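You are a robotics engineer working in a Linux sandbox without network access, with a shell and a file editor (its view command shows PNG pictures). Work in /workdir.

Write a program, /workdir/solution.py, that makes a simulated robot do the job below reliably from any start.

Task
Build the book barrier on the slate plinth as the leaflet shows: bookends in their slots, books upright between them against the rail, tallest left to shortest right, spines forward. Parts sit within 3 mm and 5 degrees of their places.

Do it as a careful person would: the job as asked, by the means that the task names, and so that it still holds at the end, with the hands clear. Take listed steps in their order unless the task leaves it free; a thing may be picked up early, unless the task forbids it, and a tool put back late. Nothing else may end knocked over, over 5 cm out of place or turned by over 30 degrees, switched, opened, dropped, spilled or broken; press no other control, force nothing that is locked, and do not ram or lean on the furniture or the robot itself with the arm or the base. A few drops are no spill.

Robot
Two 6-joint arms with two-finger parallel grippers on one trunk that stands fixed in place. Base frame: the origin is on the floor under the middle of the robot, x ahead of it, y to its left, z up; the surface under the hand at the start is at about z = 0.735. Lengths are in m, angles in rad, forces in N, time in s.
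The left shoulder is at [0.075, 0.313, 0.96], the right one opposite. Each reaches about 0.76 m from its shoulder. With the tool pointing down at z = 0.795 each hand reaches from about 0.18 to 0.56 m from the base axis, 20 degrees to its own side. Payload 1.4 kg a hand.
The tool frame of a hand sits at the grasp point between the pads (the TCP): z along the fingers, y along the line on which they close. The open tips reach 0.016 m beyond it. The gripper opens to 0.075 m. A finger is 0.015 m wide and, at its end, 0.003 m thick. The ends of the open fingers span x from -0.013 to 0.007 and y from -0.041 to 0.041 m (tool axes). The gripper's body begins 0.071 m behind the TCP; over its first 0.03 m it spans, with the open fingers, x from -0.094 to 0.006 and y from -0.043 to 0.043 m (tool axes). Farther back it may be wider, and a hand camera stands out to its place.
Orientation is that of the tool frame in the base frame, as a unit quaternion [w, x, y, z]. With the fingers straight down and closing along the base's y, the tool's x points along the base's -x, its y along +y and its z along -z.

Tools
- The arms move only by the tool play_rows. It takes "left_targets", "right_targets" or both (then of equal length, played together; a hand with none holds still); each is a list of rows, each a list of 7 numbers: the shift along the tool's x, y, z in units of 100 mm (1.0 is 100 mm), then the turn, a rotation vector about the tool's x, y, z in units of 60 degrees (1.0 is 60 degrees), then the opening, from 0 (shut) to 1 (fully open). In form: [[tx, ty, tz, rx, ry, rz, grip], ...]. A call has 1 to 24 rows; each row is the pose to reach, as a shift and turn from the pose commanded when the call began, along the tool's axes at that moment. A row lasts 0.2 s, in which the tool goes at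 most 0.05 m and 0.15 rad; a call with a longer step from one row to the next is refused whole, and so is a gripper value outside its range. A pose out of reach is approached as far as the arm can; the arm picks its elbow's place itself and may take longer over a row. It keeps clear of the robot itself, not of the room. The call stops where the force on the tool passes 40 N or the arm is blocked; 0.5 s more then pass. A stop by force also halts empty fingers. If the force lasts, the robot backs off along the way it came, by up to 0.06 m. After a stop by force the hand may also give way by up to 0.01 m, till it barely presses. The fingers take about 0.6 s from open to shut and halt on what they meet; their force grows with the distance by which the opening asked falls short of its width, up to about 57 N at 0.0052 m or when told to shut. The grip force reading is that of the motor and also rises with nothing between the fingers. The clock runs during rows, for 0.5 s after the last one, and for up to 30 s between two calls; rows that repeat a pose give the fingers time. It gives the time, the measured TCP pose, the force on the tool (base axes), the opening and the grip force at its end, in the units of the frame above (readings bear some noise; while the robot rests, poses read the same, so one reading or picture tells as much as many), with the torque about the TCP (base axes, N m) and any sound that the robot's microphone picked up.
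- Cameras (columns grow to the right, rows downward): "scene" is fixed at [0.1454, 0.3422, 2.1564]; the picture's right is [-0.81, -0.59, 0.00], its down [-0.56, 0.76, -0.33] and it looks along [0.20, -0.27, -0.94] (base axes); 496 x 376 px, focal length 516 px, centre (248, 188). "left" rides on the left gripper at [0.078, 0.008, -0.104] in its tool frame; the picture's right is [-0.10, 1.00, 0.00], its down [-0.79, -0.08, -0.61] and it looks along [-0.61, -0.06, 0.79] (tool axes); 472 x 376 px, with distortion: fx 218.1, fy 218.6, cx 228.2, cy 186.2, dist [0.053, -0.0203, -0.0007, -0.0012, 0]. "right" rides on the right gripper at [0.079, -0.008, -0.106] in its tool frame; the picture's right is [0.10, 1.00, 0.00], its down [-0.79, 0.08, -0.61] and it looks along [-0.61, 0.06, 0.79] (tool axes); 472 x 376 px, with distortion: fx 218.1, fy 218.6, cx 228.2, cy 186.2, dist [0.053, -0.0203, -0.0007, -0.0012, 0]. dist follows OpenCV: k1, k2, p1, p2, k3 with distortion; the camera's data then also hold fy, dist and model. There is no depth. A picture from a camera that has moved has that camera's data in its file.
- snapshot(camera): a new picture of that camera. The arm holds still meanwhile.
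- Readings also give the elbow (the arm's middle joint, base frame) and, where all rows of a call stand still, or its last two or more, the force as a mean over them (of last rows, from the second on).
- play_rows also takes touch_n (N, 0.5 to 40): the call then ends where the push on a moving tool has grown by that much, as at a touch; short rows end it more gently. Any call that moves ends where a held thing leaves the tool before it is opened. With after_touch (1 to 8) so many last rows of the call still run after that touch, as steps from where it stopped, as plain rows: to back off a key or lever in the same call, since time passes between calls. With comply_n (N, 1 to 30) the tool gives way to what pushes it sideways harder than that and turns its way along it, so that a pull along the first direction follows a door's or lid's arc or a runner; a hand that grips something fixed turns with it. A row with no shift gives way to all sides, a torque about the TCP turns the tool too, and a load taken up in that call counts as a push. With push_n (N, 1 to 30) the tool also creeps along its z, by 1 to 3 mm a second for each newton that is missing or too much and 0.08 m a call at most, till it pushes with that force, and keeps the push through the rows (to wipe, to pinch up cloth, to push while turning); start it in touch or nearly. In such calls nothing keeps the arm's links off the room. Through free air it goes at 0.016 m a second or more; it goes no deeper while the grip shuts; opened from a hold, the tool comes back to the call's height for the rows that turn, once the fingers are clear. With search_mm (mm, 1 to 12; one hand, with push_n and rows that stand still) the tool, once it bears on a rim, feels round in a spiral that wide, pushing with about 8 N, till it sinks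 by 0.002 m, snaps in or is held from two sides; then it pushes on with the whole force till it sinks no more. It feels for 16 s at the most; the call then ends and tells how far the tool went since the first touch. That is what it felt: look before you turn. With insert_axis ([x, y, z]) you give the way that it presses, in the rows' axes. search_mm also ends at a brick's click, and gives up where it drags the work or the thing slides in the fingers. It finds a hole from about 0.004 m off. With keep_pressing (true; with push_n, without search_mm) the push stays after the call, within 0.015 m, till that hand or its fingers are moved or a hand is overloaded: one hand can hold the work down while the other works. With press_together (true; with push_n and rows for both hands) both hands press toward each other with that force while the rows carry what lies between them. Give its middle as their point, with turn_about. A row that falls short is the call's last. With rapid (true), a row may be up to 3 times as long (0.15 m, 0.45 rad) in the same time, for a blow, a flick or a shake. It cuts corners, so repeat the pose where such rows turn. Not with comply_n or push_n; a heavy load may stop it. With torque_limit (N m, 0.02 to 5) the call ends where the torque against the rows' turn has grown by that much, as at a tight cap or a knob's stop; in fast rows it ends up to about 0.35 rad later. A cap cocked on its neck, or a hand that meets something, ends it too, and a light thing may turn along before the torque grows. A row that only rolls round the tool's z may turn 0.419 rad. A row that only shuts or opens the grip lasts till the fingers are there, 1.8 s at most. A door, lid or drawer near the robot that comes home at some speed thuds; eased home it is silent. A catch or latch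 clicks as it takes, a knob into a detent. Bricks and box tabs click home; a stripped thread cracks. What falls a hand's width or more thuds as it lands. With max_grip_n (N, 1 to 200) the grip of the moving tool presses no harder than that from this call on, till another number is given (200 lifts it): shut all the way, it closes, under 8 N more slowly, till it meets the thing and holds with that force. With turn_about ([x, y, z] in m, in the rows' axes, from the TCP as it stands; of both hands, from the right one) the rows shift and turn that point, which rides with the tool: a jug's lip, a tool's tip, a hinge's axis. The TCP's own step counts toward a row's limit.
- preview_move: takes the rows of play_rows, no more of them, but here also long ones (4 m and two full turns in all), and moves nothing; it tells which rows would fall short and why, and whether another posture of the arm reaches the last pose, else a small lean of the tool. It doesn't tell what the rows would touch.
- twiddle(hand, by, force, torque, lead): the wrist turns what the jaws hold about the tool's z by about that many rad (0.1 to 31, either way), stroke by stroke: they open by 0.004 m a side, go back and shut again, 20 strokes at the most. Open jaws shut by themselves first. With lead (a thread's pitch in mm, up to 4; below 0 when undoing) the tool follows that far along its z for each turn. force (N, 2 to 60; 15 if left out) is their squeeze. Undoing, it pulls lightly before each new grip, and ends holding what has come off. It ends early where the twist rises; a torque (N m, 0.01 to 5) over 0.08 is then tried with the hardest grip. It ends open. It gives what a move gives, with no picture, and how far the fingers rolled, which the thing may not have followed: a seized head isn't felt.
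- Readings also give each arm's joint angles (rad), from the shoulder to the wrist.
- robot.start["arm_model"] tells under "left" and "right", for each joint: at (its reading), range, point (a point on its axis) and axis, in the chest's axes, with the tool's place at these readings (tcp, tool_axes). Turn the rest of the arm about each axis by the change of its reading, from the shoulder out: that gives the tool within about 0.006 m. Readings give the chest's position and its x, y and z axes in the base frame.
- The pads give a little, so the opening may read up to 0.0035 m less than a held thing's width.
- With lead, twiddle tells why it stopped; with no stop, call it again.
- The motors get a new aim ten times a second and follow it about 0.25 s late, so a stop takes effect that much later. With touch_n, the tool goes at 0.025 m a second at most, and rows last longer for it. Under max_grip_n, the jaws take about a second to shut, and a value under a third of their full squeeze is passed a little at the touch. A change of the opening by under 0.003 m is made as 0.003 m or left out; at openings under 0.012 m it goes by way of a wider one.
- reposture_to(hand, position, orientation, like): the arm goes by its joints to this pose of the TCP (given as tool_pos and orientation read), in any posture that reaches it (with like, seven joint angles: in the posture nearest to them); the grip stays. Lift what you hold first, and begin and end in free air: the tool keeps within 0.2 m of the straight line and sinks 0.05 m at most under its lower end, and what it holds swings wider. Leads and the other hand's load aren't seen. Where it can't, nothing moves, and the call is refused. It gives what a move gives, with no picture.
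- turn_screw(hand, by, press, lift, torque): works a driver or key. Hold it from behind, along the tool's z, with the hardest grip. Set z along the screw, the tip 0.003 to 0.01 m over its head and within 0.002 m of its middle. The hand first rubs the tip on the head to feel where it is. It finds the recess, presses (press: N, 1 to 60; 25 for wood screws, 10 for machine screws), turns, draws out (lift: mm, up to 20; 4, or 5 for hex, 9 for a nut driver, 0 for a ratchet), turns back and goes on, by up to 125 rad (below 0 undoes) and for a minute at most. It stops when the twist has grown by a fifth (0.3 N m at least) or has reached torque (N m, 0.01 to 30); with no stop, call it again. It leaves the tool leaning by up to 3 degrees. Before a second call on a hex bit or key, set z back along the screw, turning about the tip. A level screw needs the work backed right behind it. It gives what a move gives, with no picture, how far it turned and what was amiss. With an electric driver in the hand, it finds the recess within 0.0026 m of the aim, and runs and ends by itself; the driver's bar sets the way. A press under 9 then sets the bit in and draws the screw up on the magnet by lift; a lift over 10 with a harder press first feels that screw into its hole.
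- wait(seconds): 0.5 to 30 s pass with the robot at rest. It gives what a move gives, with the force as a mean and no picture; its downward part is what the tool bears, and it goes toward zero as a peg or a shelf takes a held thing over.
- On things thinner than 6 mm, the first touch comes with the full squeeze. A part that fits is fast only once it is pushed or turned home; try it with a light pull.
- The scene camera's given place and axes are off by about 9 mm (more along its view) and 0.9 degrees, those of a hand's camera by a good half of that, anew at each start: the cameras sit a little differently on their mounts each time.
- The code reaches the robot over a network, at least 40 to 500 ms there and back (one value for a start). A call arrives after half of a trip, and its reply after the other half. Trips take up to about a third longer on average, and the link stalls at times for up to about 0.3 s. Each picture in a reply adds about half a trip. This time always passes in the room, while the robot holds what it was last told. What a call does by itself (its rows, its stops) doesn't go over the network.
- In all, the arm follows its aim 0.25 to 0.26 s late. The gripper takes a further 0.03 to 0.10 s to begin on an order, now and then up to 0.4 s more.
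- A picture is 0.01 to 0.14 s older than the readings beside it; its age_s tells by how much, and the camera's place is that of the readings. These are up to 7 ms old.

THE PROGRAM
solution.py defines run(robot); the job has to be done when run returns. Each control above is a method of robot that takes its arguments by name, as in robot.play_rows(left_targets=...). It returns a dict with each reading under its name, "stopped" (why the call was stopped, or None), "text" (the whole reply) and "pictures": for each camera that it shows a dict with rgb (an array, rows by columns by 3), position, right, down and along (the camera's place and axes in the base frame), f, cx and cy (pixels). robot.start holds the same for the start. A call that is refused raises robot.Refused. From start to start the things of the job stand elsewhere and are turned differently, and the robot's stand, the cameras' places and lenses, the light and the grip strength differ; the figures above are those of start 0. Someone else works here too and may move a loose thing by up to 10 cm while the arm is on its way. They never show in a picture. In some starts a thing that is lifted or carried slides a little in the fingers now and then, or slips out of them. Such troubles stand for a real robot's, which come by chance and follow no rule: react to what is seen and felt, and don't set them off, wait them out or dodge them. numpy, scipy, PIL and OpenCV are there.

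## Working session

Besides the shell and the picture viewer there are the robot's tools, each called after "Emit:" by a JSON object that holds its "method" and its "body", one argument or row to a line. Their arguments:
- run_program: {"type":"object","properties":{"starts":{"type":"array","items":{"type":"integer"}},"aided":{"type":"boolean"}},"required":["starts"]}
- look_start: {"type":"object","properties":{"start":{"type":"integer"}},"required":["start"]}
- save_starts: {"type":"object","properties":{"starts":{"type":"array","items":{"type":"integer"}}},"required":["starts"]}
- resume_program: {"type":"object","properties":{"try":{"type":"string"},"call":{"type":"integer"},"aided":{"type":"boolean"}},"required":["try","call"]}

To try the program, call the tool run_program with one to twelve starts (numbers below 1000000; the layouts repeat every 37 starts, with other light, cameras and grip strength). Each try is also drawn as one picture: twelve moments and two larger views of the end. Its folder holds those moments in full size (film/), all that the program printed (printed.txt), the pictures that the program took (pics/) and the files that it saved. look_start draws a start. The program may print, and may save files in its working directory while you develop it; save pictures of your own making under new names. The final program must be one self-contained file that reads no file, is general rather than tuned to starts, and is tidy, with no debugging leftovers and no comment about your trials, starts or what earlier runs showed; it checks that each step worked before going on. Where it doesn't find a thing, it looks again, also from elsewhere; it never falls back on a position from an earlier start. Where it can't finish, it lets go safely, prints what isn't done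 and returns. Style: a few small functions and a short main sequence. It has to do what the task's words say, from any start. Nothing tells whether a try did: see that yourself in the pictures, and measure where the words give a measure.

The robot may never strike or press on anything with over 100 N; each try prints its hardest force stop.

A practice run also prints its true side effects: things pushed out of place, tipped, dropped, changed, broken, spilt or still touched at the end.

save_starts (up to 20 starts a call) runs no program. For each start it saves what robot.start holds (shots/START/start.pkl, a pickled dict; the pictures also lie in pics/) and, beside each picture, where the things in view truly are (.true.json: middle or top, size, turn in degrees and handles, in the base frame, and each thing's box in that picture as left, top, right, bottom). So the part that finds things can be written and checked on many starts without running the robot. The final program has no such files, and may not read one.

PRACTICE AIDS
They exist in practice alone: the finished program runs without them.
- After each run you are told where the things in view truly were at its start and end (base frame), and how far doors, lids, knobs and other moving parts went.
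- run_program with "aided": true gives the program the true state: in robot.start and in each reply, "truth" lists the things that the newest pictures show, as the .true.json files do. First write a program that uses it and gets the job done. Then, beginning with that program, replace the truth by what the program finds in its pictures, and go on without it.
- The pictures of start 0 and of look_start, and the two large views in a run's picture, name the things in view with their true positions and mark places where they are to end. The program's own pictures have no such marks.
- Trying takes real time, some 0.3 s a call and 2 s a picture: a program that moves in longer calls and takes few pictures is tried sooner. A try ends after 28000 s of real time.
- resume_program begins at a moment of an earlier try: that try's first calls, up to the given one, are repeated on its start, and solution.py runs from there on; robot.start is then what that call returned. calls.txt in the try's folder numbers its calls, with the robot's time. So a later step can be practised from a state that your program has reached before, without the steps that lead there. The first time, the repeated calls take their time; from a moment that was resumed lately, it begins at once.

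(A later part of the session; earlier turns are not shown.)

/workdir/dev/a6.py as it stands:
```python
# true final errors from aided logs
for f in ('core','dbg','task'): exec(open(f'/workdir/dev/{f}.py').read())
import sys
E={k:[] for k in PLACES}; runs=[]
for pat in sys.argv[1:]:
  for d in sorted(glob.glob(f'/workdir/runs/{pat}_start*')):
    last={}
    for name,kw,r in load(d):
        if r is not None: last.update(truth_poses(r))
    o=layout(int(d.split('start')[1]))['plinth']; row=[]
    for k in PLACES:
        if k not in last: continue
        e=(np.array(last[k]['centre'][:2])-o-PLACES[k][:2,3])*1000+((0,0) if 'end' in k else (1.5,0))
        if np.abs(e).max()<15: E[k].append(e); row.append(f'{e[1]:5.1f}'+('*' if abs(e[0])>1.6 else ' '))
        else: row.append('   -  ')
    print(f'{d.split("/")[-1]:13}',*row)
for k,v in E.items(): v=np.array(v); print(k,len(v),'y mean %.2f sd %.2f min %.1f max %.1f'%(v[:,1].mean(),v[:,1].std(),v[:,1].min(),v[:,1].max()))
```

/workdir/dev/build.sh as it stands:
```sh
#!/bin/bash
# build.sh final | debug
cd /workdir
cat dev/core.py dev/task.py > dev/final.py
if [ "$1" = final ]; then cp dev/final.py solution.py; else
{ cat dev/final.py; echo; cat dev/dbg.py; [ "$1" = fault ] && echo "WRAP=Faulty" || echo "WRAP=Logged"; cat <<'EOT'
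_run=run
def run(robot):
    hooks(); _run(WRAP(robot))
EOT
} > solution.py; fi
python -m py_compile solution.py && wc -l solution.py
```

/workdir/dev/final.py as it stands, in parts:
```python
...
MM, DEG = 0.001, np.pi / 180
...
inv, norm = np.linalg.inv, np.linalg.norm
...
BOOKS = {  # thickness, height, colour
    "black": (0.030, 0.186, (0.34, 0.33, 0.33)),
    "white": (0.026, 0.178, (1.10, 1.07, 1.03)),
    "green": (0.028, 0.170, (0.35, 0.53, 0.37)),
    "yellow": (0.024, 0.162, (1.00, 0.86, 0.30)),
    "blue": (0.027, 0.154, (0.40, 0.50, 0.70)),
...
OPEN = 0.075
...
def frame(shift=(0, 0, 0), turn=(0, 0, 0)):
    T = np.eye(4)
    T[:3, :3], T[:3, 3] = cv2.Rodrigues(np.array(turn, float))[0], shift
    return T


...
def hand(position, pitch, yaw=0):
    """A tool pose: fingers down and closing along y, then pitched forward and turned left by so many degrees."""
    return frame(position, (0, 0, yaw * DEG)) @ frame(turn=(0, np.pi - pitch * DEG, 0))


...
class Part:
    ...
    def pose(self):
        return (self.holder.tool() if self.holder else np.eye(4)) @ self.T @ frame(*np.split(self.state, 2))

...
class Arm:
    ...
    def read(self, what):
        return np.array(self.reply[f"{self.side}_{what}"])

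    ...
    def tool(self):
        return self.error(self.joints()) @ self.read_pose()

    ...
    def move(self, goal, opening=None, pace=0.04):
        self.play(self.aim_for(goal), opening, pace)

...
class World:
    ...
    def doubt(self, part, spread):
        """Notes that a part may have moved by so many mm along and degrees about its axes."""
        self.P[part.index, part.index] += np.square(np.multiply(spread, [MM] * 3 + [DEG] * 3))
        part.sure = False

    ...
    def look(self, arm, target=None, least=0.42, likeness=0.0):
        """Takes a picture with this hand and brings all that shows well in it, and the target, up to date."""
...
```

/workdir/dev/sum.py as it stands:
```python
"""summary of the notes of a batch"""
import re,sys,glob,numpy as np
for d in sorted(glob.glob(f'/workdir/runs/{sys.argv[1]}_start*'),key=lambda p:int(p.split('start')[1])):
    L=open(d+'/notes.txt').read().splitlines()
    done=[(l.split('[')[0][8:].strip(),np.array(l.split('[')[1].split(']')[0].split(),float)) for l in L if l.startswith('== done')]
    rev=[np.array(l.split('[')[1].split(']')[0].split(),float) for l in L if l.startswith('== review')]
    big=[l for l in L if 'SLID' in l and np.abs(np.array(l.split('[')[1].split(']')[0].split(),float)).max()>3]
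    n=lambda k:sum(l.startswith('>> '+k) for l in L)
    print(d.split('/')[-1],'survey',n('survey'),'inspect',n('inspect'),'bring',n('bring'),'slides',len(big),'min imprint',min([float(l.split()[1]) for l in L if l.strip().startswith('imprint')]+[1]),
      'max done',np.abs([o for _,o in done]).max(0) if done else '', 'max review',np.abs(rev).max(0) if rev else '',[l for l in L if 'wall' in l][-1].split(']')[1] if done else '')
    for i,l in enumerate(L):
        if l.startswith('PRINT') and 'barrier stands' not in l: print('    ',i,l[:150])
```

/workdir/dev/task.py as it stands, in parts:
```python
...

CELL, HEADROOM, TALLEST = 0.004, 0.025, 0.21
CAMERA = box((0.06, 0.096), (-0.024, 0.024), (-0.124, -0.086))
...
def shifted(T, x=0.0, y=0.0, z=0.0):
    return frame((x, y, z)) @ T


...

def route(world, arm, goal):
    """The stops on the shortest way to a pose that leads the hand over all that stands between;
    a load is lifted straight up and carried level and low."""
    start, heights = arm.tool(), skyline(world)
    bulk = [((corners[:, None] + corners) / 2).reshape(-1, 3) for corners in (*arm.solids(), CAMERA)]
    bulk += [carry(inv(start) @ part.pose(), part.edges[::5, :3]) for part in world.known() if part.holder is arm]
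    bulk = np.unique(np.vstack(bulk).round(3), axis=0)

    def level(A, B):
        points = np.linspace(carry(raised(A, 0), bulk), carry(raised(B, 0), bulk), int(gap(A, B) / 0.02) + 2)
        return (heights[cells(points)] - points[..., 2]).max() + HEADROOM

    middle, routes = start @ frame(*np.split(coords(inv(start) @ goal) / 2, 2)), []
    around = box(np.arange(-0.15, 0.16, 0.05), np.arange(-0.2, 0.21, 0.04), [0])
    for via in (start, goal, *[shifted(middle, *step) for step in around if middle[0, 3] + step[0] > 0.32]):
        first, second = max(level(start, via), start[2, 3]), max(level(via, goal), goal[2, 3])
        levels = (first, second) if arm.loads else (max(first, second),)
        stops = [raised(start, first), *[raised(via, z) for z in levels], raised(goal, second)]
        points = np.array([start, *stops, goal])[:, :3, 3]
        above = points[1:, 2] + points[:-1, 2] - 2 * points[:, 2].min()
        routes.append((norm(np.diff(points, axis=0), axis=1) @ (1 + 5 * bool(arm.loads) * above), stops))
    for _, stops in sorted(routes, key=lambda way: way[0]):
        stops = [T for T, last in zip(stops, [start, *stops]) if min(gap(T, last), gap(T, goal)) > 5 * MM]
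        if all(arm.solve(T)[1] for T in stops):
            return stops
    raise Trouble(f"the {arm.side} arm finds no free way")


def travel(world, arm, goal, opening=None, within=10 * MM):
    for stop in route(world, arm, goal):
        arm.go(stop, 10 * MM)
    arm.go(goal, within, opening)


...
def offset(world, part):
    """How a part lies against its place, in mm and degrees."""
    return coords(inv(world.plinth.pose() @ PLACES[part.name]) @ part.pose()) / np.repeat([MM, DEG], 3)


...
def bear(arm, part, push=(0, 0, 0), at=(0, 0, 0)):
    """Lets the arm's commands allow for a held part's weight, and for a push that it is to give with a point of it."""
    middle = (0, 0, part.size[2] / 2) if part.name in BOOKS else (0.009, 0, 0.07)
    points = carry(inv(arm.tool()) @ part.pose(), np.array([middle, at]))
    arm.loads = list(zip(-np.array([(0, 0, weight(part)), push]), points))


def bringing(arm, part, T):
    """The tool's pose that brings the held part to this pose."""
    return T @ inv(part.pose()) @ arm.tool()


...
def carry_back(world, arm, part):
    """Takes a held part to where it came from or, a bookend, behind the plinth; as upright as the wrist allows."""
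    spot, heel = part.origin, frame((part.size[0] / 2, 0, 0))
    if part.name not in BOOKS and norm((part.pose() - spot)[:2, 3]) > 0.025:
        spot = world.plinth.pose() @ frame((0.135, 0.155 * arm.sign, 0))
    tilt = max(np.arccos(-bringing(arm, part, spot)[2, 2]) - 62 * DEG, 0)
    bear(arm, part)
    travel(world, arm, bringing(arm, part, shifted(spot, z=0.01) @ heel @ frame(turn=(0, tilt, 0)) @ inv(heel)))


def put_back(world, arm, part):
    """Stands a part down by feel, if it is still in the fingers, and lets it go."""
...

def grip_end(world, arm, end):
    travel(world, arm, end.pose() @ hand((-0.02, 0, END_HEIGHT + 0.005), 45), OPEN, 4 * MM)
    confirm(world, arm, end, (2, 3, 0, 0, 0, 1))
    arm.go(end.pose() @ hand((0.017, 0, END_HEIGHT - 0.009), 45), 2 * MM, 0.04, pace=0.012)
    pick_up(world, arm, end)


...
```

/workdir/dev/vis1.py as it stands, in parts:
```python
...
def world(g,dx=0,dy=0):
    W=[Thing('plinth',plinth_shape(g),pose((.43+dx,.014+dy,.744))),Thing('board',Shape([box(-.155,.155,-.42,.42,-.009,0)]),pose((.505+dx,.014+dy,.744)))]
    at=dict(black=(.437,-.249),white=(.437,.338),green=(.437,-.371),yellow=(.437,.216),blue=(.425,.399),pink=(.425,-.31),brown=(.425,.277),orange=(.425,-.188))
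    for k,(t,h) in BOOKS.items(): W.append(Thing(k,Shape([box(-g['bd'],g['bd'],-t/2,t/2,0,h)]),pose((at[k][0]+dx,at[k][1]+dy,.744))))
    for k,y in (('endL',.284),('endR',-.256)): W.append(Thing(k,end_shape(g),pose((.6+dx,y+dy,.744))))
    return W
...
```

```bash
cd /workdir; cp dev/task.py dev/task_039.py; python - <<'EOF'
s=open('dev/task.py').read()
def rep(a,b):
    global s
    assert s.count(a)==1,a
    s=s.replace(a,b)
rep('CELL, HEADROOM, TALLEST = 0.004, 0.025, 0.21','CELL, TALLEST = 0.004, 0.21')
rep('def route(world, arm, goal):','def route(world, arm, goal, headroom=0.025):')
rep('.max() + HEADROOM','.max() + headroom')
rep('''            return stops
    raise Trouble''','''            return stops
    if headroom > 0.02:
        return route(world, arm, goal, 0.015)
    raise Trouble''')
rep('''    spot, heel = part.origin, frame((part.size[0] / 2, 0, 0))
    if part.name not in BOOKS and norm((part.pose() - spot)[:2, 3]) > 0.025:
        spot = world.plinth.pose() @ frame((0.135, 0.155 * arm.sign, 0))
    tilt = max(np.arccos(-bringing(arm, part, spot)[2, 2]) - 62 * DEG, 0)
    bear(arm, part)
''','''    spot, heel = part.origin, frame((part.size[0] / 2, 0, 0))
    bear(arm, part)
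    if part.name not in BOOKS and norm((part.pose() - spot)[:2, 3]) > 0.025:
        spot = world.plinth.pose() @ frame((0.135, 0.155 * arm.sign, 0))
        if abs(offset(world, part)[1]) < 20:  # out of the slot and away from the books, so that it can stay low
            arm.move(shifted(arm.tool(), z=0.015))
            arm.move(shifted(arm.tool(), y=0.025 * arm.sign))
    tilt = max(np.arccos(-bringing(arm, part, spot)[2, 2]) - 62 * DEG, 0)
''')
rep('''def grip_end(world, arm, end):
''','''def grip_end(world, arm, end):
    if arm.side == "right":  # with the books gone, its foot shows from farther back and tells how far off it is
        travel(world, arm, end.pose() @ hand((-0.07, -0.07, 0.21), 30, 35), OPEN)
        world.doubt(end, (5, 4, 0, 0, 0, 1))
        world.look(arm, end)
''')
open('dev/task.py','w').write(s)
EOF
dev/build.sh debug; for n in 100 104 106; do grep -B8 -A3 "^PRINT Starting over with the right" runs/039_start$n/notes.txt | grep -v look | cut -c1-150; echo; done
```

```text
1360 solution.py
#508 r at [ 490.3 -255.4  947.4] err [ 0.8  1.3 -1.3] [ 0.  -0.2 -0.1] F [ 0.5 -0.4 -5.4] g 0.0177
      imprint 0.96 
      right bookend: est [  -5.9 -270.5  131.6] rot [ 0.   3.9 -0.1]  true [  -5. -270.  131.] yaw 0.0 tilt 4  diff [-0.9 -0.5  0.6]
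>> bring right bookend
#510 r at [ 501.5 -189.2  965.8] err [12.1  3.5 18. ] [ 0.9 -4.2 -0.1] F [ 0.3 -0.1 -0.7] g 0.0 stopped in row 6 (right hand): the held thing left the
!! bring stopped in row 6 (right hand): the held thing left the tool; the commanded pose is now the measured one
!! insert stopped in row 6 (right hand): the held thing left the tool; the commanded pose is now the measured one
PRINT Starting over with the right bookend: stopped in row 6 (right hand): the held thing left the tool; the commanded pose is now the measured one.
>> put_back right bookend
>> let_go right bookend
#511 r at [ 500.4 -190.1  964.5]  F [ 0.1 -0.4 -1. ] g 0.0339

      imprint 0.99 
      right bookend: est [ 165.1 -272.4   95.6] rot [0.1 0.7 0.1]  true [ 167. -270.   92.] yaw 0.0 tilt 1  diff [-1.9 -2.4  3.6]
>> insert right bookend
>> bring right bookend
#524 r at [ 616.5 -204.   952.6] err [12.2  2.2 25. ] [ 0.7 -4.8 -0.1] F [ 0.2  0.8 -0.4] g 0.0 stopped in row 2 (right hand): the held thing left the
!! bring stopped in row 2 (right hand): the held thing left the tool; the commanded pose is now the measured one
!! insert stopped in row 2 (right hand): the held thing left the tool; the commanded pose is now the measured one
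PRINT Starting over with the right bookend: stopped in row 2 (right hand): the held thing left the tool; the commanded pose is now the measured one.
>> put_back right bookend
>> let_go right bookend
#525 r at [ 616.7 -204.1  951.4]  F [-0.5  0.3  0.5] g 0.0341

      imprint 0.95 
      right bookend: est [ 169.9 -270.7   98.8] rot [ 0.1 -0.4  0.4]  true [ 170. -269.   94.] yaw 0.0 tilt 1  diff [-0.1 -1.7  4.8]
>> insert right bookend
>> bring right bookend
#496 r at [ 671.9 -197.9  963.8] err [16.   3.4 36.3] [ 1.2 -6.5 -0. ] F [-1.3 -0.8 -0.5] g 0.0 stopped in row 2 (right hand): the held thing left the
!! bring stopped in row 2 (right hand): the held thing left the tool; the commanded pose is now the measured one
!! insert stopped in row 2 (right hand): the held thing left the tool; the commanded pose is now the measured one
PRINT Starting over with the right bookend: stopped in row 2 (right hand): the held thing left the tool; the commanded pose is now the measured one.
>> put_back right bookend
>> let_go right bookend
#497 r at [ 672.4 -198.   963.5]  F [-0.2 -0.8  0.3] g 0.034
```

Emit:
{"method": "run_program", "body": {
  "starts": [112,113,114,115,116,117,118,119,120,121,122,133],
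  "aided": true
}}

```text
start 112: the program ran to its end; ended at 805 s after 575 calls; force stops 0; side effects: none; picture: runs/041_start112/film.png
truly, at the start (base frame, m): granite bookend middle [0.65, 0.284, 0.826], turned -90.0 degrees; granite bookend middle [0.65, -0.256, 0.826], turned -90.0 degrees; black pocket book middle [0.487, -0.249, 0.837], turned -90.0 degrees; white pocket book middle [0.487, 0.338, 0.833], turned -90.0 degrees; green pocket book middle [0.487, -0.371, 0.829], turned -90.0 degrees; yellow pocket book middle [0.487, 0.216, 0.825], turned -90.0 degrees; blue pocket book middle [0.475, 0.399, 0.821], turned -90.0 degrees; pink pocket book middle [0.475, -0.31, 0.817], turned -90.0 degrees; brown pocket book middle [0.475, 0.277, 0.813], turned -90.0 degrees; orange pocket book middle [0.475, -0.188, 0.809], turned -90.0 degrees; brown shipping box back bottom flap middle [0.411, -0.291, 0.612], turned to 0.0 degrees (shut 90.0, open 0.0)
truly, at the end (base frame, m): granite bookend middle [0.475, 0.134, 0.837], turned -90.0 degrees; granite bookend middle [0.475, -0.105, 0.837], turned -90.0 degrees; black pocket book middle [0.478, 0.109, 0.861], turned -90.0 degrees; white pocket book middle [0.478, 0.078, 0.857], turned -90.0 degrees; green pocket book middle [0.478, 0.05, 0.853], turned -90.0 degrees; yellow pocket book middle [0.478, 0.023, 0.849], turned -90.0 degrees; blue pocket book middle [0.478, -0.003, 0.845], turned -90.0 degrees; pink pocket book middle [0.478, -0.029, 0.841], turned -90.0 degrees; brown pocket book middle [0.478, -0.055, 0.837], turned -90.0 degrees; orange pocket book middle [0.478, -0.083, 0.833], turned -90.0 degrees
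truly, parts that move: brown shipping box back bottom flap turns from 90 (shut) to 0 (open) degrees: 0 at the start, 0 to 0 on the way, 0 at the end; brown shipping box left bottom flap turns from 90 (shut) to 0 (open) degrees: 0 at the start, 0 to 0 on the way, 0 at the end; brown shipping box front bottom flap turns from 90 (shut) to 0 (open) degrees: 0 at the start, 0 to 0 on the way, 0 at the end
The barrier stands; all parts are in place.

start 113: the program ran to its end; ended at 1025 s after 558 calls; force stops 0; side effects: none; picture: runs/041_start113/film.png
truly, at the start (base frame, m): granite bookend middle [0.6, 0.284, 0.826], turned -90.0 degrees; granite bookend middle [0.6, -0.256, 0.826], turned -90.0 degrees; black pocket book middle [0.437, -0.249, 0.837], turned -90.0 degrees; white pocket book middle [0.437, 0.338, 0.833], turned -90.0 degrees; green pocket book middle [0.437, -0.371, 0.829], turned -90.0 degrees; yellow pocket book middle [0.437, 0.216, 0.825], turned -90.0 degrees; blue pocket book middle [0.425, 0.399, 0.821], turned -90.0 degrees; pink pocket book middle [0.425, -0.31, 0.817], turned -90.0 degrees; brown pocket book middle [0.425, 0.277, 0.813], turned -90.0 degrees; orange pocket book middle [0.425, -0.188, 0.809], turned -90.0 degrees
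truly, at the end (base frame, m): granite bookend middle [0.425, 0.133, 0.837], turned -90.0 degrees; granite bookend middle [0.425, -0.105, 0.837], turned -90.0 degrees; black pocket book middle [0.428, 0.109, 0.861], turned -90.0 degrees; white pocket book middle [0.428, 0.079, 0.857], turned -90.0 degrees; green pocket book middle [0.428, 0.052, 0.853], turned -90.0 degrees; yellow pocket book middle [0.428, 0.023, 0.849], turned -90.0 degrees; blue pocket book middle [0.428, -0.002, 0.845], turned -90.0 degrees; pink pocket book middle [0.428, -0.028, 0.841], turned -90.0 degrees; brown pocket book middle [0.428, -0.055, 0.837], turned -90.0 degrees; orange pocket book middle [0.428, -0.082, 0.833], turned -90.0 degrees
truly, parts that move: brown shipping box left bottom flap turns from 90 (shut) to 0 (open) degrees: 0 at the start, 0 to 0 on the way, 0 at the end
The barrier stands; all parts are in place.

start 114: the program ran to its end; ended at 1196 s after 620 calls; force stops 0; side effects: none; picture: runs/041_start114/film.png
truly, at the start (base frame, m): granite bookend middle [0.6, 0.334, 0.826], turned -90.0 degrees; granite bookend middle [0.6, -0.206, 0.826], turned -90.0 degrees; black pocket book middle [0.437, -0.199, 0.837], turned -90.0 degrees; white pocket book middle [0.437, 0.388, 0.833], turned -90.0 degrees; green pocket book middle [0.437, -0.321, 0.829], turned -90.0 degrees; yellow pocket book middle [0.437, 0.266, 0.825], turned -90.0 degrees; blue pocket book middle [0.425, 0.449, 0.821], turned -90.0 degrees; pink pocket book middle [0.425, -0.26, 0.817], turned -90.0 degrees; brown pocket book middle [0.425, 0.327, 0.813], turned -90.0 degrees; orange pocket book middle [0.425, -0.138, 0.809], turned -90.0 degrees
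truly, at the end (base frame, m): granite bookend middle [0.425, 0.184, 0.837], turned -90.0 degrees; granite bookend middle [0.425, -0.055, 0.837], turned -90.0 degrees; black pocket book middle [0.428, 0.159, 0.861], turned -90.0 degrees; white pocket book middle [0.428, 0.13, 0.857], turned -90.0 degrees; green pocket book middle [0.428, 0.103, 0.853], turned -90.0 degrees; yellow pocket book middle [0.428, 0.074, 0.849], turned -90.0 degrees; blue pocket book middle [0.428, 0.047, 0.845], turned -90.0 degrees; pink pocket book middle [0.428, 0.019, 0.841], turned -90.0 degrees; brown pocket book middle [0.428, -0.006, 0.837], turned -90.0 degrees; orange pocket book middle [0.428, -0.033, 0.833], turned -90.0 degrees; slate plinth middle [0.43, 0.064, 0.77], turned -90.0 degrees
truly, parts that move: brown shipping box left bottom flap turns from 90 (shut) to 0 (open) degrees: 0 at the start, 0 to 0 on the way, 0 at the end; brown shipping box front bottom flap turns from 90 (shut) to 0 (open) degrees: 0 at the start, 0 to 0 on the way, 0 at the end
The barrier stands; all parts are in place.

start 115: the program ran to its end; ended at 994 s after 671 calls; force stops 0; side effects: none; picture: runs/041_start115/film.png
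truly, at the start (base frame, m): granite bookend middle [0.6, 0.334, 0.826], turned -90.0 degrees; granite bookend middle [0.6, -0.206, 0.826], turned -90.0 degrees; black pocket book middle [0.437, -0.199, 0.837], turned -90.0 degrees; white pocket book middle [0.437, 0.388, 0.833], turned -90.0 degrees; green pocket book middle [0.437, -0.321, 0.829], turned -90.0 degrees; yellow pocket book middle [0.437, 0.266, 0.825], turned -90.0 degrees; blue pocket book middle [0.425, 0.449, 0.821], turned -90.0 degrees; pink pocket book middle [0.425, -0.26, 0.817], turned -90.0 degrees; brown pocket book middle [0.425, 0.327, 0.813], turned -90.0 degrees; orange pocket book middle [0.425, -0.138, 0.809], turned -90.0 degrees
truly, at the end (base frame, m): granite bookend middle [0.425, 0.184, 0.837], turned -90.0 degrees; granite bookend middle [0.425, -0.055, 0.837], turned -90.0 degrees; black pocket book middle [0.428, 0.158, 0.861], turned -90.0 degrees; white pocket book middle [0.428, 0.129, 0.857], turned -90.0 degrees; green pocket book middle [0.428, 0.101, 0.853], turned -90.0 degrees; yellow pocket book middle [0.428, 0.075, 0.849], turned -90.0 degrees; blue pocket book middle [0.428, 0.048, 0.845], turned -90.0 degrees; pink pocket book middle [0.428, 0.02, 0.841], turned -90.0 degrees; brown pocket book middle [0.428, -0.005, 0.837], turned -90.0 degrees; orange pocket book middle [0.428, -0.032, 0.833], turned -90.0 degrees; slate plinth middle [0.43, 0.064, 0.77], turned -90.0 degrees
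truly, parts that move: brown shipping box left bottom flap turns from 90 (shut) to 0 (open) degrees: 0 at the start, 0 to 0 on the way, 0 at the end; brown shipping box front bottom flap turns from 90 (shut) to 0 (open) degrees: 0 at the start, 0 to 0 on the way, 0 at the end
The barrier stands; all parts are in place.

start 116: the program ran to its end; ended at 726 s after 499 calls; force stops 0; side effects: none; picture: runs/041_start116/film.png
truly, at the start (base frame, m): granite bookend middle [0.6, 0.334, 0.826], turned -90.0 degrees; granite bookend middle [0.6, -0.206, 0.826], turned -90.0 degrees; black pocket book middle [0.437, -0.199, 0.837], turned -90.0 degrees; white pocket book middle [0.437, 0.388, 0.833], turned -90.0 degrees; green pocket book middle [0.437, -0.321, 0.829], turned -90.0 degrees; yellow pocket book middle [0.437, 0.266, 0.825], turned -90.0 degrees; blue pocket book middle [0.425, 0.449, 0.821], turned -90.0 degrees; pink pocket book middle [0.425, -0.26, 0.817], turned -90.0 degrees; brown pocket book middle [0.425, 0.327, 0.813], turned -90.0 degrees; orange pocket book middle [0.425, -0.138, 0.809], turned -90.0 degrees; brown shipping box back bottom flap middle [0.361, -0.241, 0.612], turned to 0.0 degrees (shut 90.0, open 0.0)
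truly, at the end (base frame, m): granite bookend middle [0.425, 0.183, 0.837], turned -90.0 degrees; granite bookend middle [0.425, -0.056, 0.837], turned -90.0 degrees; black pocket book middle [0.428, 0.158, 0.861], turned -90.0 degrees; white pocket book middle [0.428, 0.13, 0.857], turned -90.0 degrees; green pocket book middle [0.428, 0.101, 0.853], turned -90.0 degrees; yellow pocket book middle [0.428, 0.074, 0.849], turned -90.0 degrees; blue pocket book middle [0.428, 0.046, 0.845], turned -90.0 degrees; pink pocket book middle [0.428, 0.02, 0.841], turned -90.0 degrees; brown pocket book middle [0.428, -0.005, 0.837], turned -90.0 degrees; orange pocket book middle [0.428, -0.032, 0.833], turned -90.0 degrees; slate plinth middle [0.43, 0.064, 0.77], turned -90.0 degrees
truly, parts that move: brown shipping box back bottom flap turns from 90 (shut) to 0 (open) degrees: 0 at the start, 0 to 0 on the way, 0 at the end; brown shipping box left bottom flap turns from 90 (shut) to 0 (open) degrees: 0 at the start, 0 to 0 on the way, 0 at the end; brown shipping box front bottom flap turns from 90 (shut) to 0 (open) degrees: 0 at the start, 0 to 0 on the way, 0 at the end
The barrier stands; all parts are in place.

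start 117: the program ran to its end; ended at 940 s after 579 calls; force stops 0; side effects: none; picture: runs/041_start117/film.png
truly, at the start (base frame, m): granite bookend middle [0.6, 0.334, 0.826], turned -90.0 degrees; granite bookend middle [0.6, -0.206, 0.826], turned -90.0 degrees; black pocket book middle [0.437, -0.199, 0.837], turned -90.0 degrees; white pocket book middle [0.437, 0.388, 0.833], turned -90.0 degrees; green pocket book middle [0.437, -0.321, 0.829], turned -90.0 degrees; yellow pocket book middle [0.437, 0.266, 0.825], turned -90.0 degrees; blue pocket book middle [0.425, 0.449, 0.821], turned -90.0 degrees; pink pocket book middle [0.425, -0.26, 0.817], turned -90.0 degrees; brown pocket book middle [0.425, 0.327, 0.813], turned -90.0 degrees; orange pocket book middle [0.425, -0.138, 0.809], turned -90.0 degrees; slate plinth middle [0.43, 0.064, 0.77], turned -90.0 degrees; green project board middle [0.505, 0.064, 0.745], turned -90.0 degrees; small brown board middle [0.458, 0.299, 0.604], turned 0.0 degrees; brown shipping box back bottom flap middle [0.361, -0.241, 0.612], turned to 0.0 degrees (shut 90.0, open 0.0)
truly, at the end (base frame, m): granite bookend middle [0.425, 0.183, 0.837], turned -90.0 degrees; granite bookend middle [0.425, -0.055, 0.837], turned -90.0 degrees; black pocket book middle [0.428, 0.159, 0.861], turned -90.0 degrees; white pocket book middle [0.428, 0.129, 0.857], turned -90.0 degrees; green pocket book middle [0.428, 0.102, 0.853], turned -90.0 degrees; yellow pocket book middle [0.428, 0.075, 0.849], turned -90.0 degrees; blue pocket book middle [0.428, 0.048, 0.845], turned -90.0 degrees; pink pocket book middle [0.428, 0.02, 0.841], turned -90.0 degrees; brown pocket book middle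 [0.428, -0.005, 0.837], turned -90.0 degrees; orange pocket book middle [0.428, -0.033, 0.833], turned -90.0 degrees; brown shipping box back bottom flap middle [0.361, -0.241, 0.612], turned to 0.0 degrees (shut 90.0, open 0.0); slate plinth middle [0.43, 0.064, 0.77], turned -90.0 degrees
truly, parts that move: brown shipping box back bottom flap turns from 90 (shut) to 0 (open) degrees: 0 at the start, 0 to 0 on the way, 0 at the end; brown shipping box left bottom flap turns from 90 (shut) to 0 (open) degrees: 0 at the start, 0 to 0 on the way, 0 at the end; brown shipping box front bottom flap turns from 90 (shut) to 0 (open) degrees: 0 at the start, 0 to 0 on the way, 0 at the end
Starting over with the white: stopped in row 13 (left hand): the held thing left the tool; the commanded pose is now the measured one.
Starting over with the white: the white has slipped in the fingers.
The barrier stands; all parts are in place.

start 118: the program ran to its end; ended at 848 s after 533 calls; force stops 0; side effects: none; picture: runs/041_start118/film.png
truly, at the start (base frame, m): granite bookend middle [0.6, 0.334, 0.826], turned -90.0 degrees; granite bookend middle [0.6, -0.206, 0.826], turned -90.0 degrees; black pocket book middle [0.437, -0.199, 0.837], turned -90.0 degrees; white pocket book middle [0.437, 0.388, 0.833], turned -90.0 degrees; green pocket book middle [0.437, -0.321, 0.829], turned -90.0 degrees; yellow pocket book middle [0.437, 0.266, 0.825], turned -90.0 degrees; blue pocket book middle [0.425, 0.449, 0.821], turned -90.0 degrees; pink pocket book middle [0.425, -0.26, 0.817], turned -90.0 degrees; brown pocket book middle [0.425, 0.327, 0.813], turned -90.0 degrees; orange pocket book middle [0.425, -0.138, 0.809], turned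 -90.0 degrees
truly, at the end (base frame, m): granite bookend middle [0.425, 0.183, 0.837], turned -90.0 degrees; granite bookend middle [0.425, -0.056, 0.837], turned -90.0 degrees; black pocket book middle [0.428, 0.157, 0.861], turned -90.0 degrees; white pocket book middle [0.428, 0.129, 0.857], turned -90.0 degrees; green pocket book middle [0.428, 0.1, 0.853], turned -90.0 degrees; yellow pocket book middle [0.428, 0.074, 0.849], turned -90.0 degrees; blue pocket book middle [0.428, 0.047, 0.845], turned -90.0 degrees; pink pocket book middle [0.428, 0.022, 0.841], turned -90.0 degrees; brown pocket book middle [0.428, -0.006, 0.837], turned -90.0 degrees; orange pocket book middle [0.428, -0.033, 0.833], turned -90.0 degrees; slate plinth middle [0.43, 0.064, 0.77], turned -90.0 degrees
truly, parts that move: brown shipping box left bottom flap turns from 90 (shut) to 0 (open) degrees: 0 at the start, 0 to 0 on the way, 0 at the end; brown shipping box front bottom flap turns from 90 (shut) to 0 (open) degrees: 0 at the start, 0 to 0 on the way, 0 at the end
The barrier stands; all parts are in place.

start 119: the program ran to its end; ended at 860 s after 512 calls; force stops 0; side effects: none; picture: runs/041_start119/film.png
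truly, at the start (base frame, m): granite bookend middle [0.6, 0.334, 0.826], turned -90.0 degrees; granite bookend middle [0.6, -0.206, 0.826], turned -90.0 degrees; black pocket book middle [0.437, -0.199, 0.837], turned -90.0 degrees; white pocket book middle [0.437, 0.388, 0.833], turned -90.0 degrees; green pocket book middle [0.437, -0.321, 0.829], turned -90.0 degrees; yellow pocket book middle [0.437, 0.266, 0.825], turned -90.0 degrees; blue pocket book middle [0.425, 0.449, 0.821], turned -90.0 degrees; pink pocket book middle [0.425, -0.26, 0.817], turned -90.0 degrees; brown pocket book middle [0.425, 0.327, 0.813], turned -90.0 degrees; orange pocket book middle [0.425, -0.138, 0.809], turned -90.0 degrees; brown shipping box back bottom flap middle [0.361, -0.241, 0.612], turned to 0.0 degrees (shut 90.0, open 0.0)
truly, at the end (base frame, m): granite bookend middle [0.426, 0.183, 0.837], turned -90.0 degrees; granite bookend middle [0.425, -0.055, 0.837], turned -90.0 degrees; black pocket book middle [0.428, 0.158, 0.861], turned -90.0 degrees; white pocket book middle [0.428, 0.129, 0.857], turned -90.0 degrees; green pocket book middle [0.428, 0.101, 0.853], turned -90.0 degrees; yellow pocket book middle [0.428, 0.074, 0.849], turned -90.0 degrees; blue pocket book middle [0.428, 0.047, 0.845], turned -90.0 degrees; pink pocket book middle [0.428, 0.021, 0.841], turned -90.0 degrees; brown pocket book middle [0.428, -0.006, 0.837], turned -90.0 degrees; orange pocket book middle [0.428, -0.033, 0.833], turned -90.0 degrees; slate plinth middle [0.43, 0.064, 0.77], turned -90.0 degrees
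truly, parts that move: brown shipping box back bottom flap turns from 90 (shut) to 0 (open) degrees: 0 at the start, 0 to 0 on the way, 0 at the end; brown shipping box left bottom flap turns from 90 (shut) to 0 (open) degrees: 0 at the start, 0 to 0 on the way, 0 at the end; brown shipping box front bottom flap turns from 90 (shut) to 0 (open) degrees: 0 at the start, 0 to 0 on the way, 0 at the end
Starting over with the pink: stopped in row 5 (right hand): the held thing left the tool; the commanded pose is now the measured one.
The barrier stands; all parts are in place.

start 120: the program ran to its end; ended at 1000 s after 620 calls; force stops 0; side effects: none; picture: runs/041_start120/film.png
truly, at the start (base frame, m): granite bookend middle [0.65, 0.284, 0.826], turned -90.0 degrees; granite bookend middle [0.65, -0.256, 0.826], turned -90.0 degrees; black pocket book middle [0.487, -0.249, 0.837], turned -90.0 degrees; white pocket book middle [0.487, 0.338, 0.833], turned -90.0 degrees; green pocket book middle [0.487, -0.371, 0.829], turned -90.0 degrees; yellow pocket book middle [0.487, 0.216, 0.825], turned -90.0 degrees; blue pocket book middle [0.475, 0.399, 0.821], turned -90.0 degrees; pink pocket book middle [0.475, -0.31, 0.817], turned -90.0 degrees; brown pocket book middle [0.475, 0.277, 0.813], turned -90.0 degrees; orange pocket book middle [0.475, -0.188, 0.809], turned -90.0 degrees; brown shipping box back bottom flap middle [0.411, -0.291, 0.612], turned to 0.0 degrees (shut 90.0, open 0.0)
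truly, at the end (base frame, m): granite bookend middle [0.475, 0.134, 0.837], turned -90.0 degrees; granite bookend middle [0.475, -0.105, 0.837], turned -90.0 degrees; black pocket book middle [0.478, 0.108, 0.861], turned -90.0 degrees; white pocket book middle [0.478, 0.079, 0.857], turned -90.0 degrees; green pocket book middle [0.478, 0.05, 0.853], turned -90.0 degrees; yellow pocket book middle [0.478, 0.024, 0.849], turned -90.0 degrees; blue pocket book middle [0.478, -0.003, 0.845], turned -90.0 degrees; pink pocket book middle [0.478, -0.029, 0.841], turned -90.0 degrees; brown pocket book middle [0.478, -0.055, 0.837], turned -90.0 degrees; orange pocket book middle [0.478, -0.082, 0.833], turned -90.0 degrees; brown shipping box back bottom flap middle [0.411, -0.291, 0.612], turned to 0.0 degrees (shut 90.0, open 0.0)
truly, parts that move: brown shipping box back bottom flap turns from 90 (shut) to 0 (open) degrees: 0 at the start, 0 to 0 on the way, 0 at the end; brown shipping box left bottom flap turns from 90 (shut) to 0 (open) degrees: 0 at the start, 0 to 0 on the way, 0 at the end; brown shipping box front bottom flap turns from 90 (shut) to 0 (open) degrees: 0 at the start, 0 to 0 on the way, 0 at the end
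Starting over with the green: the green has slipped in the fingers.
The barrier stands; all parts are in place.

start 121: the program ran to its end; ended at 753 s after 491 calls; force stops 0; side effects: none; picture: runs/041_start121/film.png
truly, at the start (base frame, m): granite bookend middle [0.6, 0.284, 0.826], turned -90.0 degrees; granite bookend middle [0.6, -0.256, 0.826], turned -90.0 degrees; black pocket book middle [0.437, -0.249, 0.837], turned -90.0 degrees; white pocket book middle [0.437, 0.338, 0.833], turned -90.0 degrees; green pocket book middle [0.437, -0.371, 0.829], turned -90.0 degrees; yellow pocket book middle [0.437, 0.216, 0.825], turned -90.0 degrees; blue pocket book middle [0.425, 0.399, 0.821], turned -90.0 degrees; pink pocket book middle [0.425, -0.31, 0.817], turned -90.0 degrees; brown pocket book middle [0.425, 0.277, 0.813], turned -90.0 degrees; orange pocket book middle [0.425, -0.188, 0.809], turned -90.0 degrees
truly, at the end (base frame, m): granite bookend middle [0.425, 0.134, 0.837], turned -90.0 degrees; granite bookend middle [0.425, -0.105, 0.837], turned -90.0 degrees; black pocket book middle [0.428, 0.108, 0.861], turned -90.0 degrees; white pocket book middle [0.428, 0.079, 0.857], turned -90.0 degrees; green pocket book middle [0.428, 0.052, 0.853], turned -90.0 degrees; yellow pocket book middle [0.428, 0.025, 0.849], turned -90.0 degrees; blue pocket book middle [0.428, -0.002, 0.845], turned -90.0 degrees; pink pocket book middle [0.428, -0.028, 0.841], turned -90.0 degrees; brown pocket book middle [0.428, -0.056, 0.837], turned -90.0 degrees; orange pocket book middle [0.428, -0.082, 0.833], turned -90.0 degrees
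The barrier stands; all parts are in place.

start 122: the program ran to its end; ended at 960 s after 610 calls; force stops 0; side effects: none; picture: runs/041_start122/film.png
truly, at the start (base frame, m): granite bookend middle [0.6, 0.334, 0.826], turned -90.0 degrees; granite bookend middle [0.6, -0.206, 0.826], turned -90.0 degrees; black pocket book middle [0.437, -0.199, 0.837], turned -90.0 degrees; white pocket book middle [0.437, 0.388, 0.833], turned -90.0 degrees; green pocket book middle [0.437, -0.321, 0.829], turned -90.0 degrees; yellow pocket book middle [0.437, 0.266, 0.825], turned -90.0 degrees; blue pocket book middle [0.425, 0.449, 0.821], turned -90.0 degrees; pink pocket book middle [0.425, -0.26, 0.817], turned -90.0 degrees; brown pocket book middle [0.425, 0.327, 0.813], turned -90.0 degrees; orange pocket book middle [0.425, -0.138, 0.809], turned -90.0 degrees; label feeder middle [0.458, 0.41, 0.646], turned 0.0 degrees
truly, at the end (base frame, m): granite bookend middle [0.425, 0.183, 0.837], turned -90.0 degrees; granite bookend middle [0.425, -0.055, 0.837], turned -90.0 degrees; black pocket book middle [0.428, 0.158, 0.861], turned -90.0 degrees; white pocket book middle [0.428, 0.129, 0.857], turned -90.0 degrees; green pocket book middle [0.428, 0.102, 0.853], turned -90.0 degrees; yellow pocket book middle [0.428, 0.073, 0.849], turned -90.0 degrees; blue pocket book middle [0.428, 0.047, 0.845], turned -90.0 degrees; pink pocket book middle [0.428, 0.02, 0.841], turned -90.0 degrees; brown pocket book middle [0.428, -0.005, 0.837], turned -90.0 degrees; orange pocket book middle [0.428, -0.032, 0.833], turned -90.0 degrees; label feeder middle [0.458, 0.41, 0.646], turned 0.0 degrees; slate plinth middle [0.43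, 0.064, 0.77], turned -90.0 degrees; old mobile phone middle [0.376, 0.209, 0.619], turned 0.0 degrees
truly, parts that move: brown shipping box left bottom flap turns from 90 (shut) to 0 (open) degrees: 0 at the start, 0 to 0 on the way, 0 at the end; brown shipping box front bottom flap turns from 90 (shut) to 0 (open) degrees: 0 at the start, 0 to 0 on the way, 0 at the end
Starting over with the yellow: the yellow has slipped in the fingers.
The barrier stands; all parts are in place.

start 133: the program ran to its end; ended at 909 s after 639 calls; force stops 0; side effects: none; picture: runs/041_start133/film.png
truly, at the start (base frame, m): granite bookend middle [0.65, 0.334, 0.826], turned -90.0 degrees; granite bookend middle [0.65, -0.206, 0.826], turned -90.0 degrees; black pocket book middle [0.487, -0.199, 0.837], turned -90.0 degrees; white pocket book middle [0.487, 0.388, 0.833], turned -90.0 degrees; green pocket book middle [0.487, -0.321, 0.829], turned -90.0 degrees; yellow pocket book middle [0.487, 0.266, 0.825], turned -90.0 degrees; blue pocket book middle [0.475, 0.449, 0.821], turned -90.0 degrees; pink pocket book middle [0.475, -0.26, 0.817], turned -90.0 degrees; brown pocket book middle [0.475, 0.327, 0.813], turned -90.0 degrees; orange pocket book middle [0.475, -0.138, 0.809], turned -90.0 degrees; brown shipping box back bottom flap middle [0.411, -0.241, 0.612], turned to 0.0 degrees (shut 90.0, open 0.0); label feeder middle [0.508, 0.41, 0.646], turned 0.0 degrees
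truly, at the end (base frame, m): granite bookend middle [0.475, 0.183, 0.837], turned -90.0 degrees; granite bookend middle [0.475, -0.055, 0.837], turned -90.0 degrees; black pocket book middle [0.478, 0.157, 0.861], turned -90.0 degrees; white pocket book middle [0.478, 0.129, 0.857], turned -90.0 degrees; green pocket book middle [0.478, 0.102, 0.853], turned -90.0 degrees; yellow pocket book middle [0.478, 0.075, 0.849], turned -90.0 degrees; blue pocket book middle [0.478, 0.047, 0.845], turned -90.0 degrees; pink pocket book middle [0.478, 0.021, 0.841], turned -90.0 degrees; brown pocket book middle [0.478, -0.004, 0.837], turned -90.0 degrees; orange pocket book middle [0.478, -0.03, 0.833], turned -90.0 degrees; label feeder middle [0.508, 0.41, 0.646], turned 0.0 degrees; slate plinth middle [0.48, 0.064, 0.77], turned -90.0 degrees
truly, parts that move: brown shipping box back bottom flap turns from 90 (shut) to 0 (open) degrees: 0 at the start, 0 to 0 on the way, 0 at the end; brown shipping box left bottom flap turns from 90 (shut) to 0 (open) degrees: 0 at the start, 0 to 0 on the way, 0 at the end; brown shipping box front bottom flap turns from 90 (shut) to 0 (open) degrees: 0 at the start, 0 to 0 on the way, 0 at the end
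The barrier stands; all parts are in place.
```

```bash
cd /workdir; python dev/a6.py 041 | tail -22; python dev/a23.py 041; python dev/a22.py 041 | head -8; python dev/sum.py 041 | grep 041_ | cut -c1-200
```

```text
041_start112    0.6    0.8   -1.0   -0.8   -0.6    0.1    0.8    1.0   -0.3    0.4 
041_start113   -0.4    0.8    0.0    1.2   -0.6    1.1    1.8    1.0    0.7    0.4 
041_start114    0.6    0.8    1.0    2.2    0.4    0.1   -1.2    0.0   -0.3    0.4 
041_start115    0.6   -0.2    0.0    0.2    1.4    1.1   -0.2    1.0    0.7    0.4 
041_start116   -0.4   -0.2    1.0    0.2    0.4   -0.9   -0.2    1.0    0.7   -0.6 
041_start117   -0.4    0.8    0.0    1.2    1.4    1.1   -0.2    1.0   -0.3    0.4 
041_start118   -0.4   -1.2    0.0   -0.8    0.4    0.1    1.8    0.0   -0.3   -0.6 
041_start119   -0.4   -0.2    0.0    0.2    0.4    0.1    0.8    0.0   -0.3    0.4 
041_start120    0.6   -0.2    0.0   -0.8    0.4    0.1    0.8    1.0    0.7    0.4 
041_start121    0.6   -0.2    0.0    1.2    1.4    1.1    1.8    0.0    0.7    0.4 
041_start122   -0.4   -0.2    0.0    1.2   -0.6    0.1   -0.2    1.0    0.7    0.4 
041_start133   -0.4   -1.2    0.0    1.2    1.4    0.1    0.8    2.0    2.7    0.4 
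left bookend 12 y mean 0.02 sd 0.49 min -0.4 max 0.6
black 12 y mean -0.03 sd 0.69 min -1.2 max 0.8
white 12 y mean 0.08 sd 0.49 min -1.0 max 1.0
green 12 y mean 0.53 sd 0.94 min -0.8 max 2.2
yellow 12 y mean 0.48 sd 0.76 min -0.6 max 1.4
blue 12 y mean 0.35 sd 0.60 min -0.9 max 1.1
pink 12 y mean 0.55 sd 0.92 min -1.2 max 1.8
brown 12 y mean 0.75 sd 0.60 min 0.0 max 2.0
orange 12 y mean 0.45 sd 0.83 min -0.3 max 2.7
right bookend 12 y mean 0.23 sd 0.37 min -0.6 max 0.4
left 12 mean [ 0.5 -0.3  0.7] sd [0.9 0.3 0.4]
  x sorted [-1.2 -0.4  0.   0.1  0.3  0.4  0.4  0.6  0.6  1.2  1.8  2.4]
  looks [6, 6, 6, 6, 6, 6, 7, 8, 8, 8, 8, 8]
right 12 mean [0.6 0.2 0.5] sd [0.5 0.2 0.8]
  x sorted [-0.3 -0.1  0.2  0.3  0.5  0.5  0.6  0.7  0.8  0.8  1.4  1.5]
  looks [5, 5, 5, 5, 5, 5, 5, 5, 5, 5, 5, 11]
   041_start114 [-2.8 -3.2  0.5] 0.79 [1.5 0.3 2.9] 11
('bring', '', 'r') 8 mm over 437 calls
('set_down', 'later.1', 'l') 7 mm over 47 calls
('set_down', 'later.2', 'r') 5 mm over 33 calls
('pick_up2', 2, 'l') 5 mm over 22 calls
('set_down', 'later.2', 'l') 3 mm over 47 calls
('let_go', '', 'r') -2 mm over 117 calls
('set_down2', 'later.1', 'l') 1 mm over 26 calls
('set_down2', 'later.2', 'l') 1 mm over 26 calls
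041_start112 survey 1 inspect 12 bring 11 slides 0 min imprint 0.93 max done [0.1 1.2 0.9 0.3 0.5 0.3] max review [1.6 1.2 1.3 0.1 0.6 0.5]  cpu 175 wall 1835
041_start113 survey 1 inspect 12 bring 11 slides 0 min imprint 0.84 max done [0.2 1.  0.4 0.4 0.3 0.4] max review [1.1 1.7 0.7 0.2 0.5 0.7]  cpu 173 wall 2148
041_start114 survey 1 inspect 12 bring 11 slides 0 min imprint 0.92 max done [0.  1.9 0.2 0.5 0.4 0.1] max review [1.5 1.6 1.1 0.2 0.5 0.5]  cpu 197 wall 2391
041_start115 survey 1 inspect 12 bring 11 slides 0 min imprint 0.94 max done [0.  0.8 0.6 0.3 0.2 0.2] max review [1.2 1.5 1.3 0.  0.7 0.5]  cpu 200 wall 2214
041_start116 survey 1 inspect 12 bring 11 slides 0 min imprint 0.88 max done [0.1 0.8 0.4 0.3 0.4 0.2] max review [1.3 1.7 1.1 0.1 0.5 0.5]  cpu 158 wall 1645
041_start117 survey 1 inspect 14 bring 13 slides 4 min imprint 0.53 max done [0.2 1.5 0.6 0.3 0.5 0.3] max review [1.4 1.4 0.8 0.1 0.5 0.7]  cpu 188 wall 2038
041_start118 survey 1 inspect 12 bring 11 slides 4 min imprint 0.74 max done [0.1 1.6 0.6 0.4 0.4 0.2] max review [1.3 1.3 1.3 0.1 0.7 0.6]  cpu 179 wall 1884
041_start119 survey 1 inspect 13 bring 12 slides 1 min imprint 0.92 max done [0.2 1.3 0.8 0.2 0.4 0.4] max review [2.2 1.2 0.9 0.1 0.5 0.5]  cpu 160 wall 1810
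041_start120 survey 1 inspect 13 bring 12 slides 2 min imprint 0.46 max done [0.1 1.2 0.8 0.2 0.2 0.4] max review [1.3 1.7 1.1 0.  0.6 0.7]  cpu 197 wall 2188
041_start121 survey 1 inspect 12 bring 11 slides 0 min imprint 0.66 max done [0.1 0.5 0.7 0.3 0.3 0.6] max review [1.4 1.5 1.3 0.1 0.5 0.5]  cpu 196 wall 1708
041_start122 survey 1 inspect 13 bring 12 slides 1 min imprint 0.5 max done [0.2 1.  0.7 0.1 0.4 0.3] max review [1.1 1.3 1.3 0.  0.5 0.4]  cpu 201 wall 2101
041_start133 survey 1 inspect 12 bring 11 slides 0 min imprint 0.84 max done [0.  1.5 0.6 0.2 0.3 0.2] max review [1.3 2.6 1.  0.1 0.6 0.4]  cpu 200 wall 2057
```

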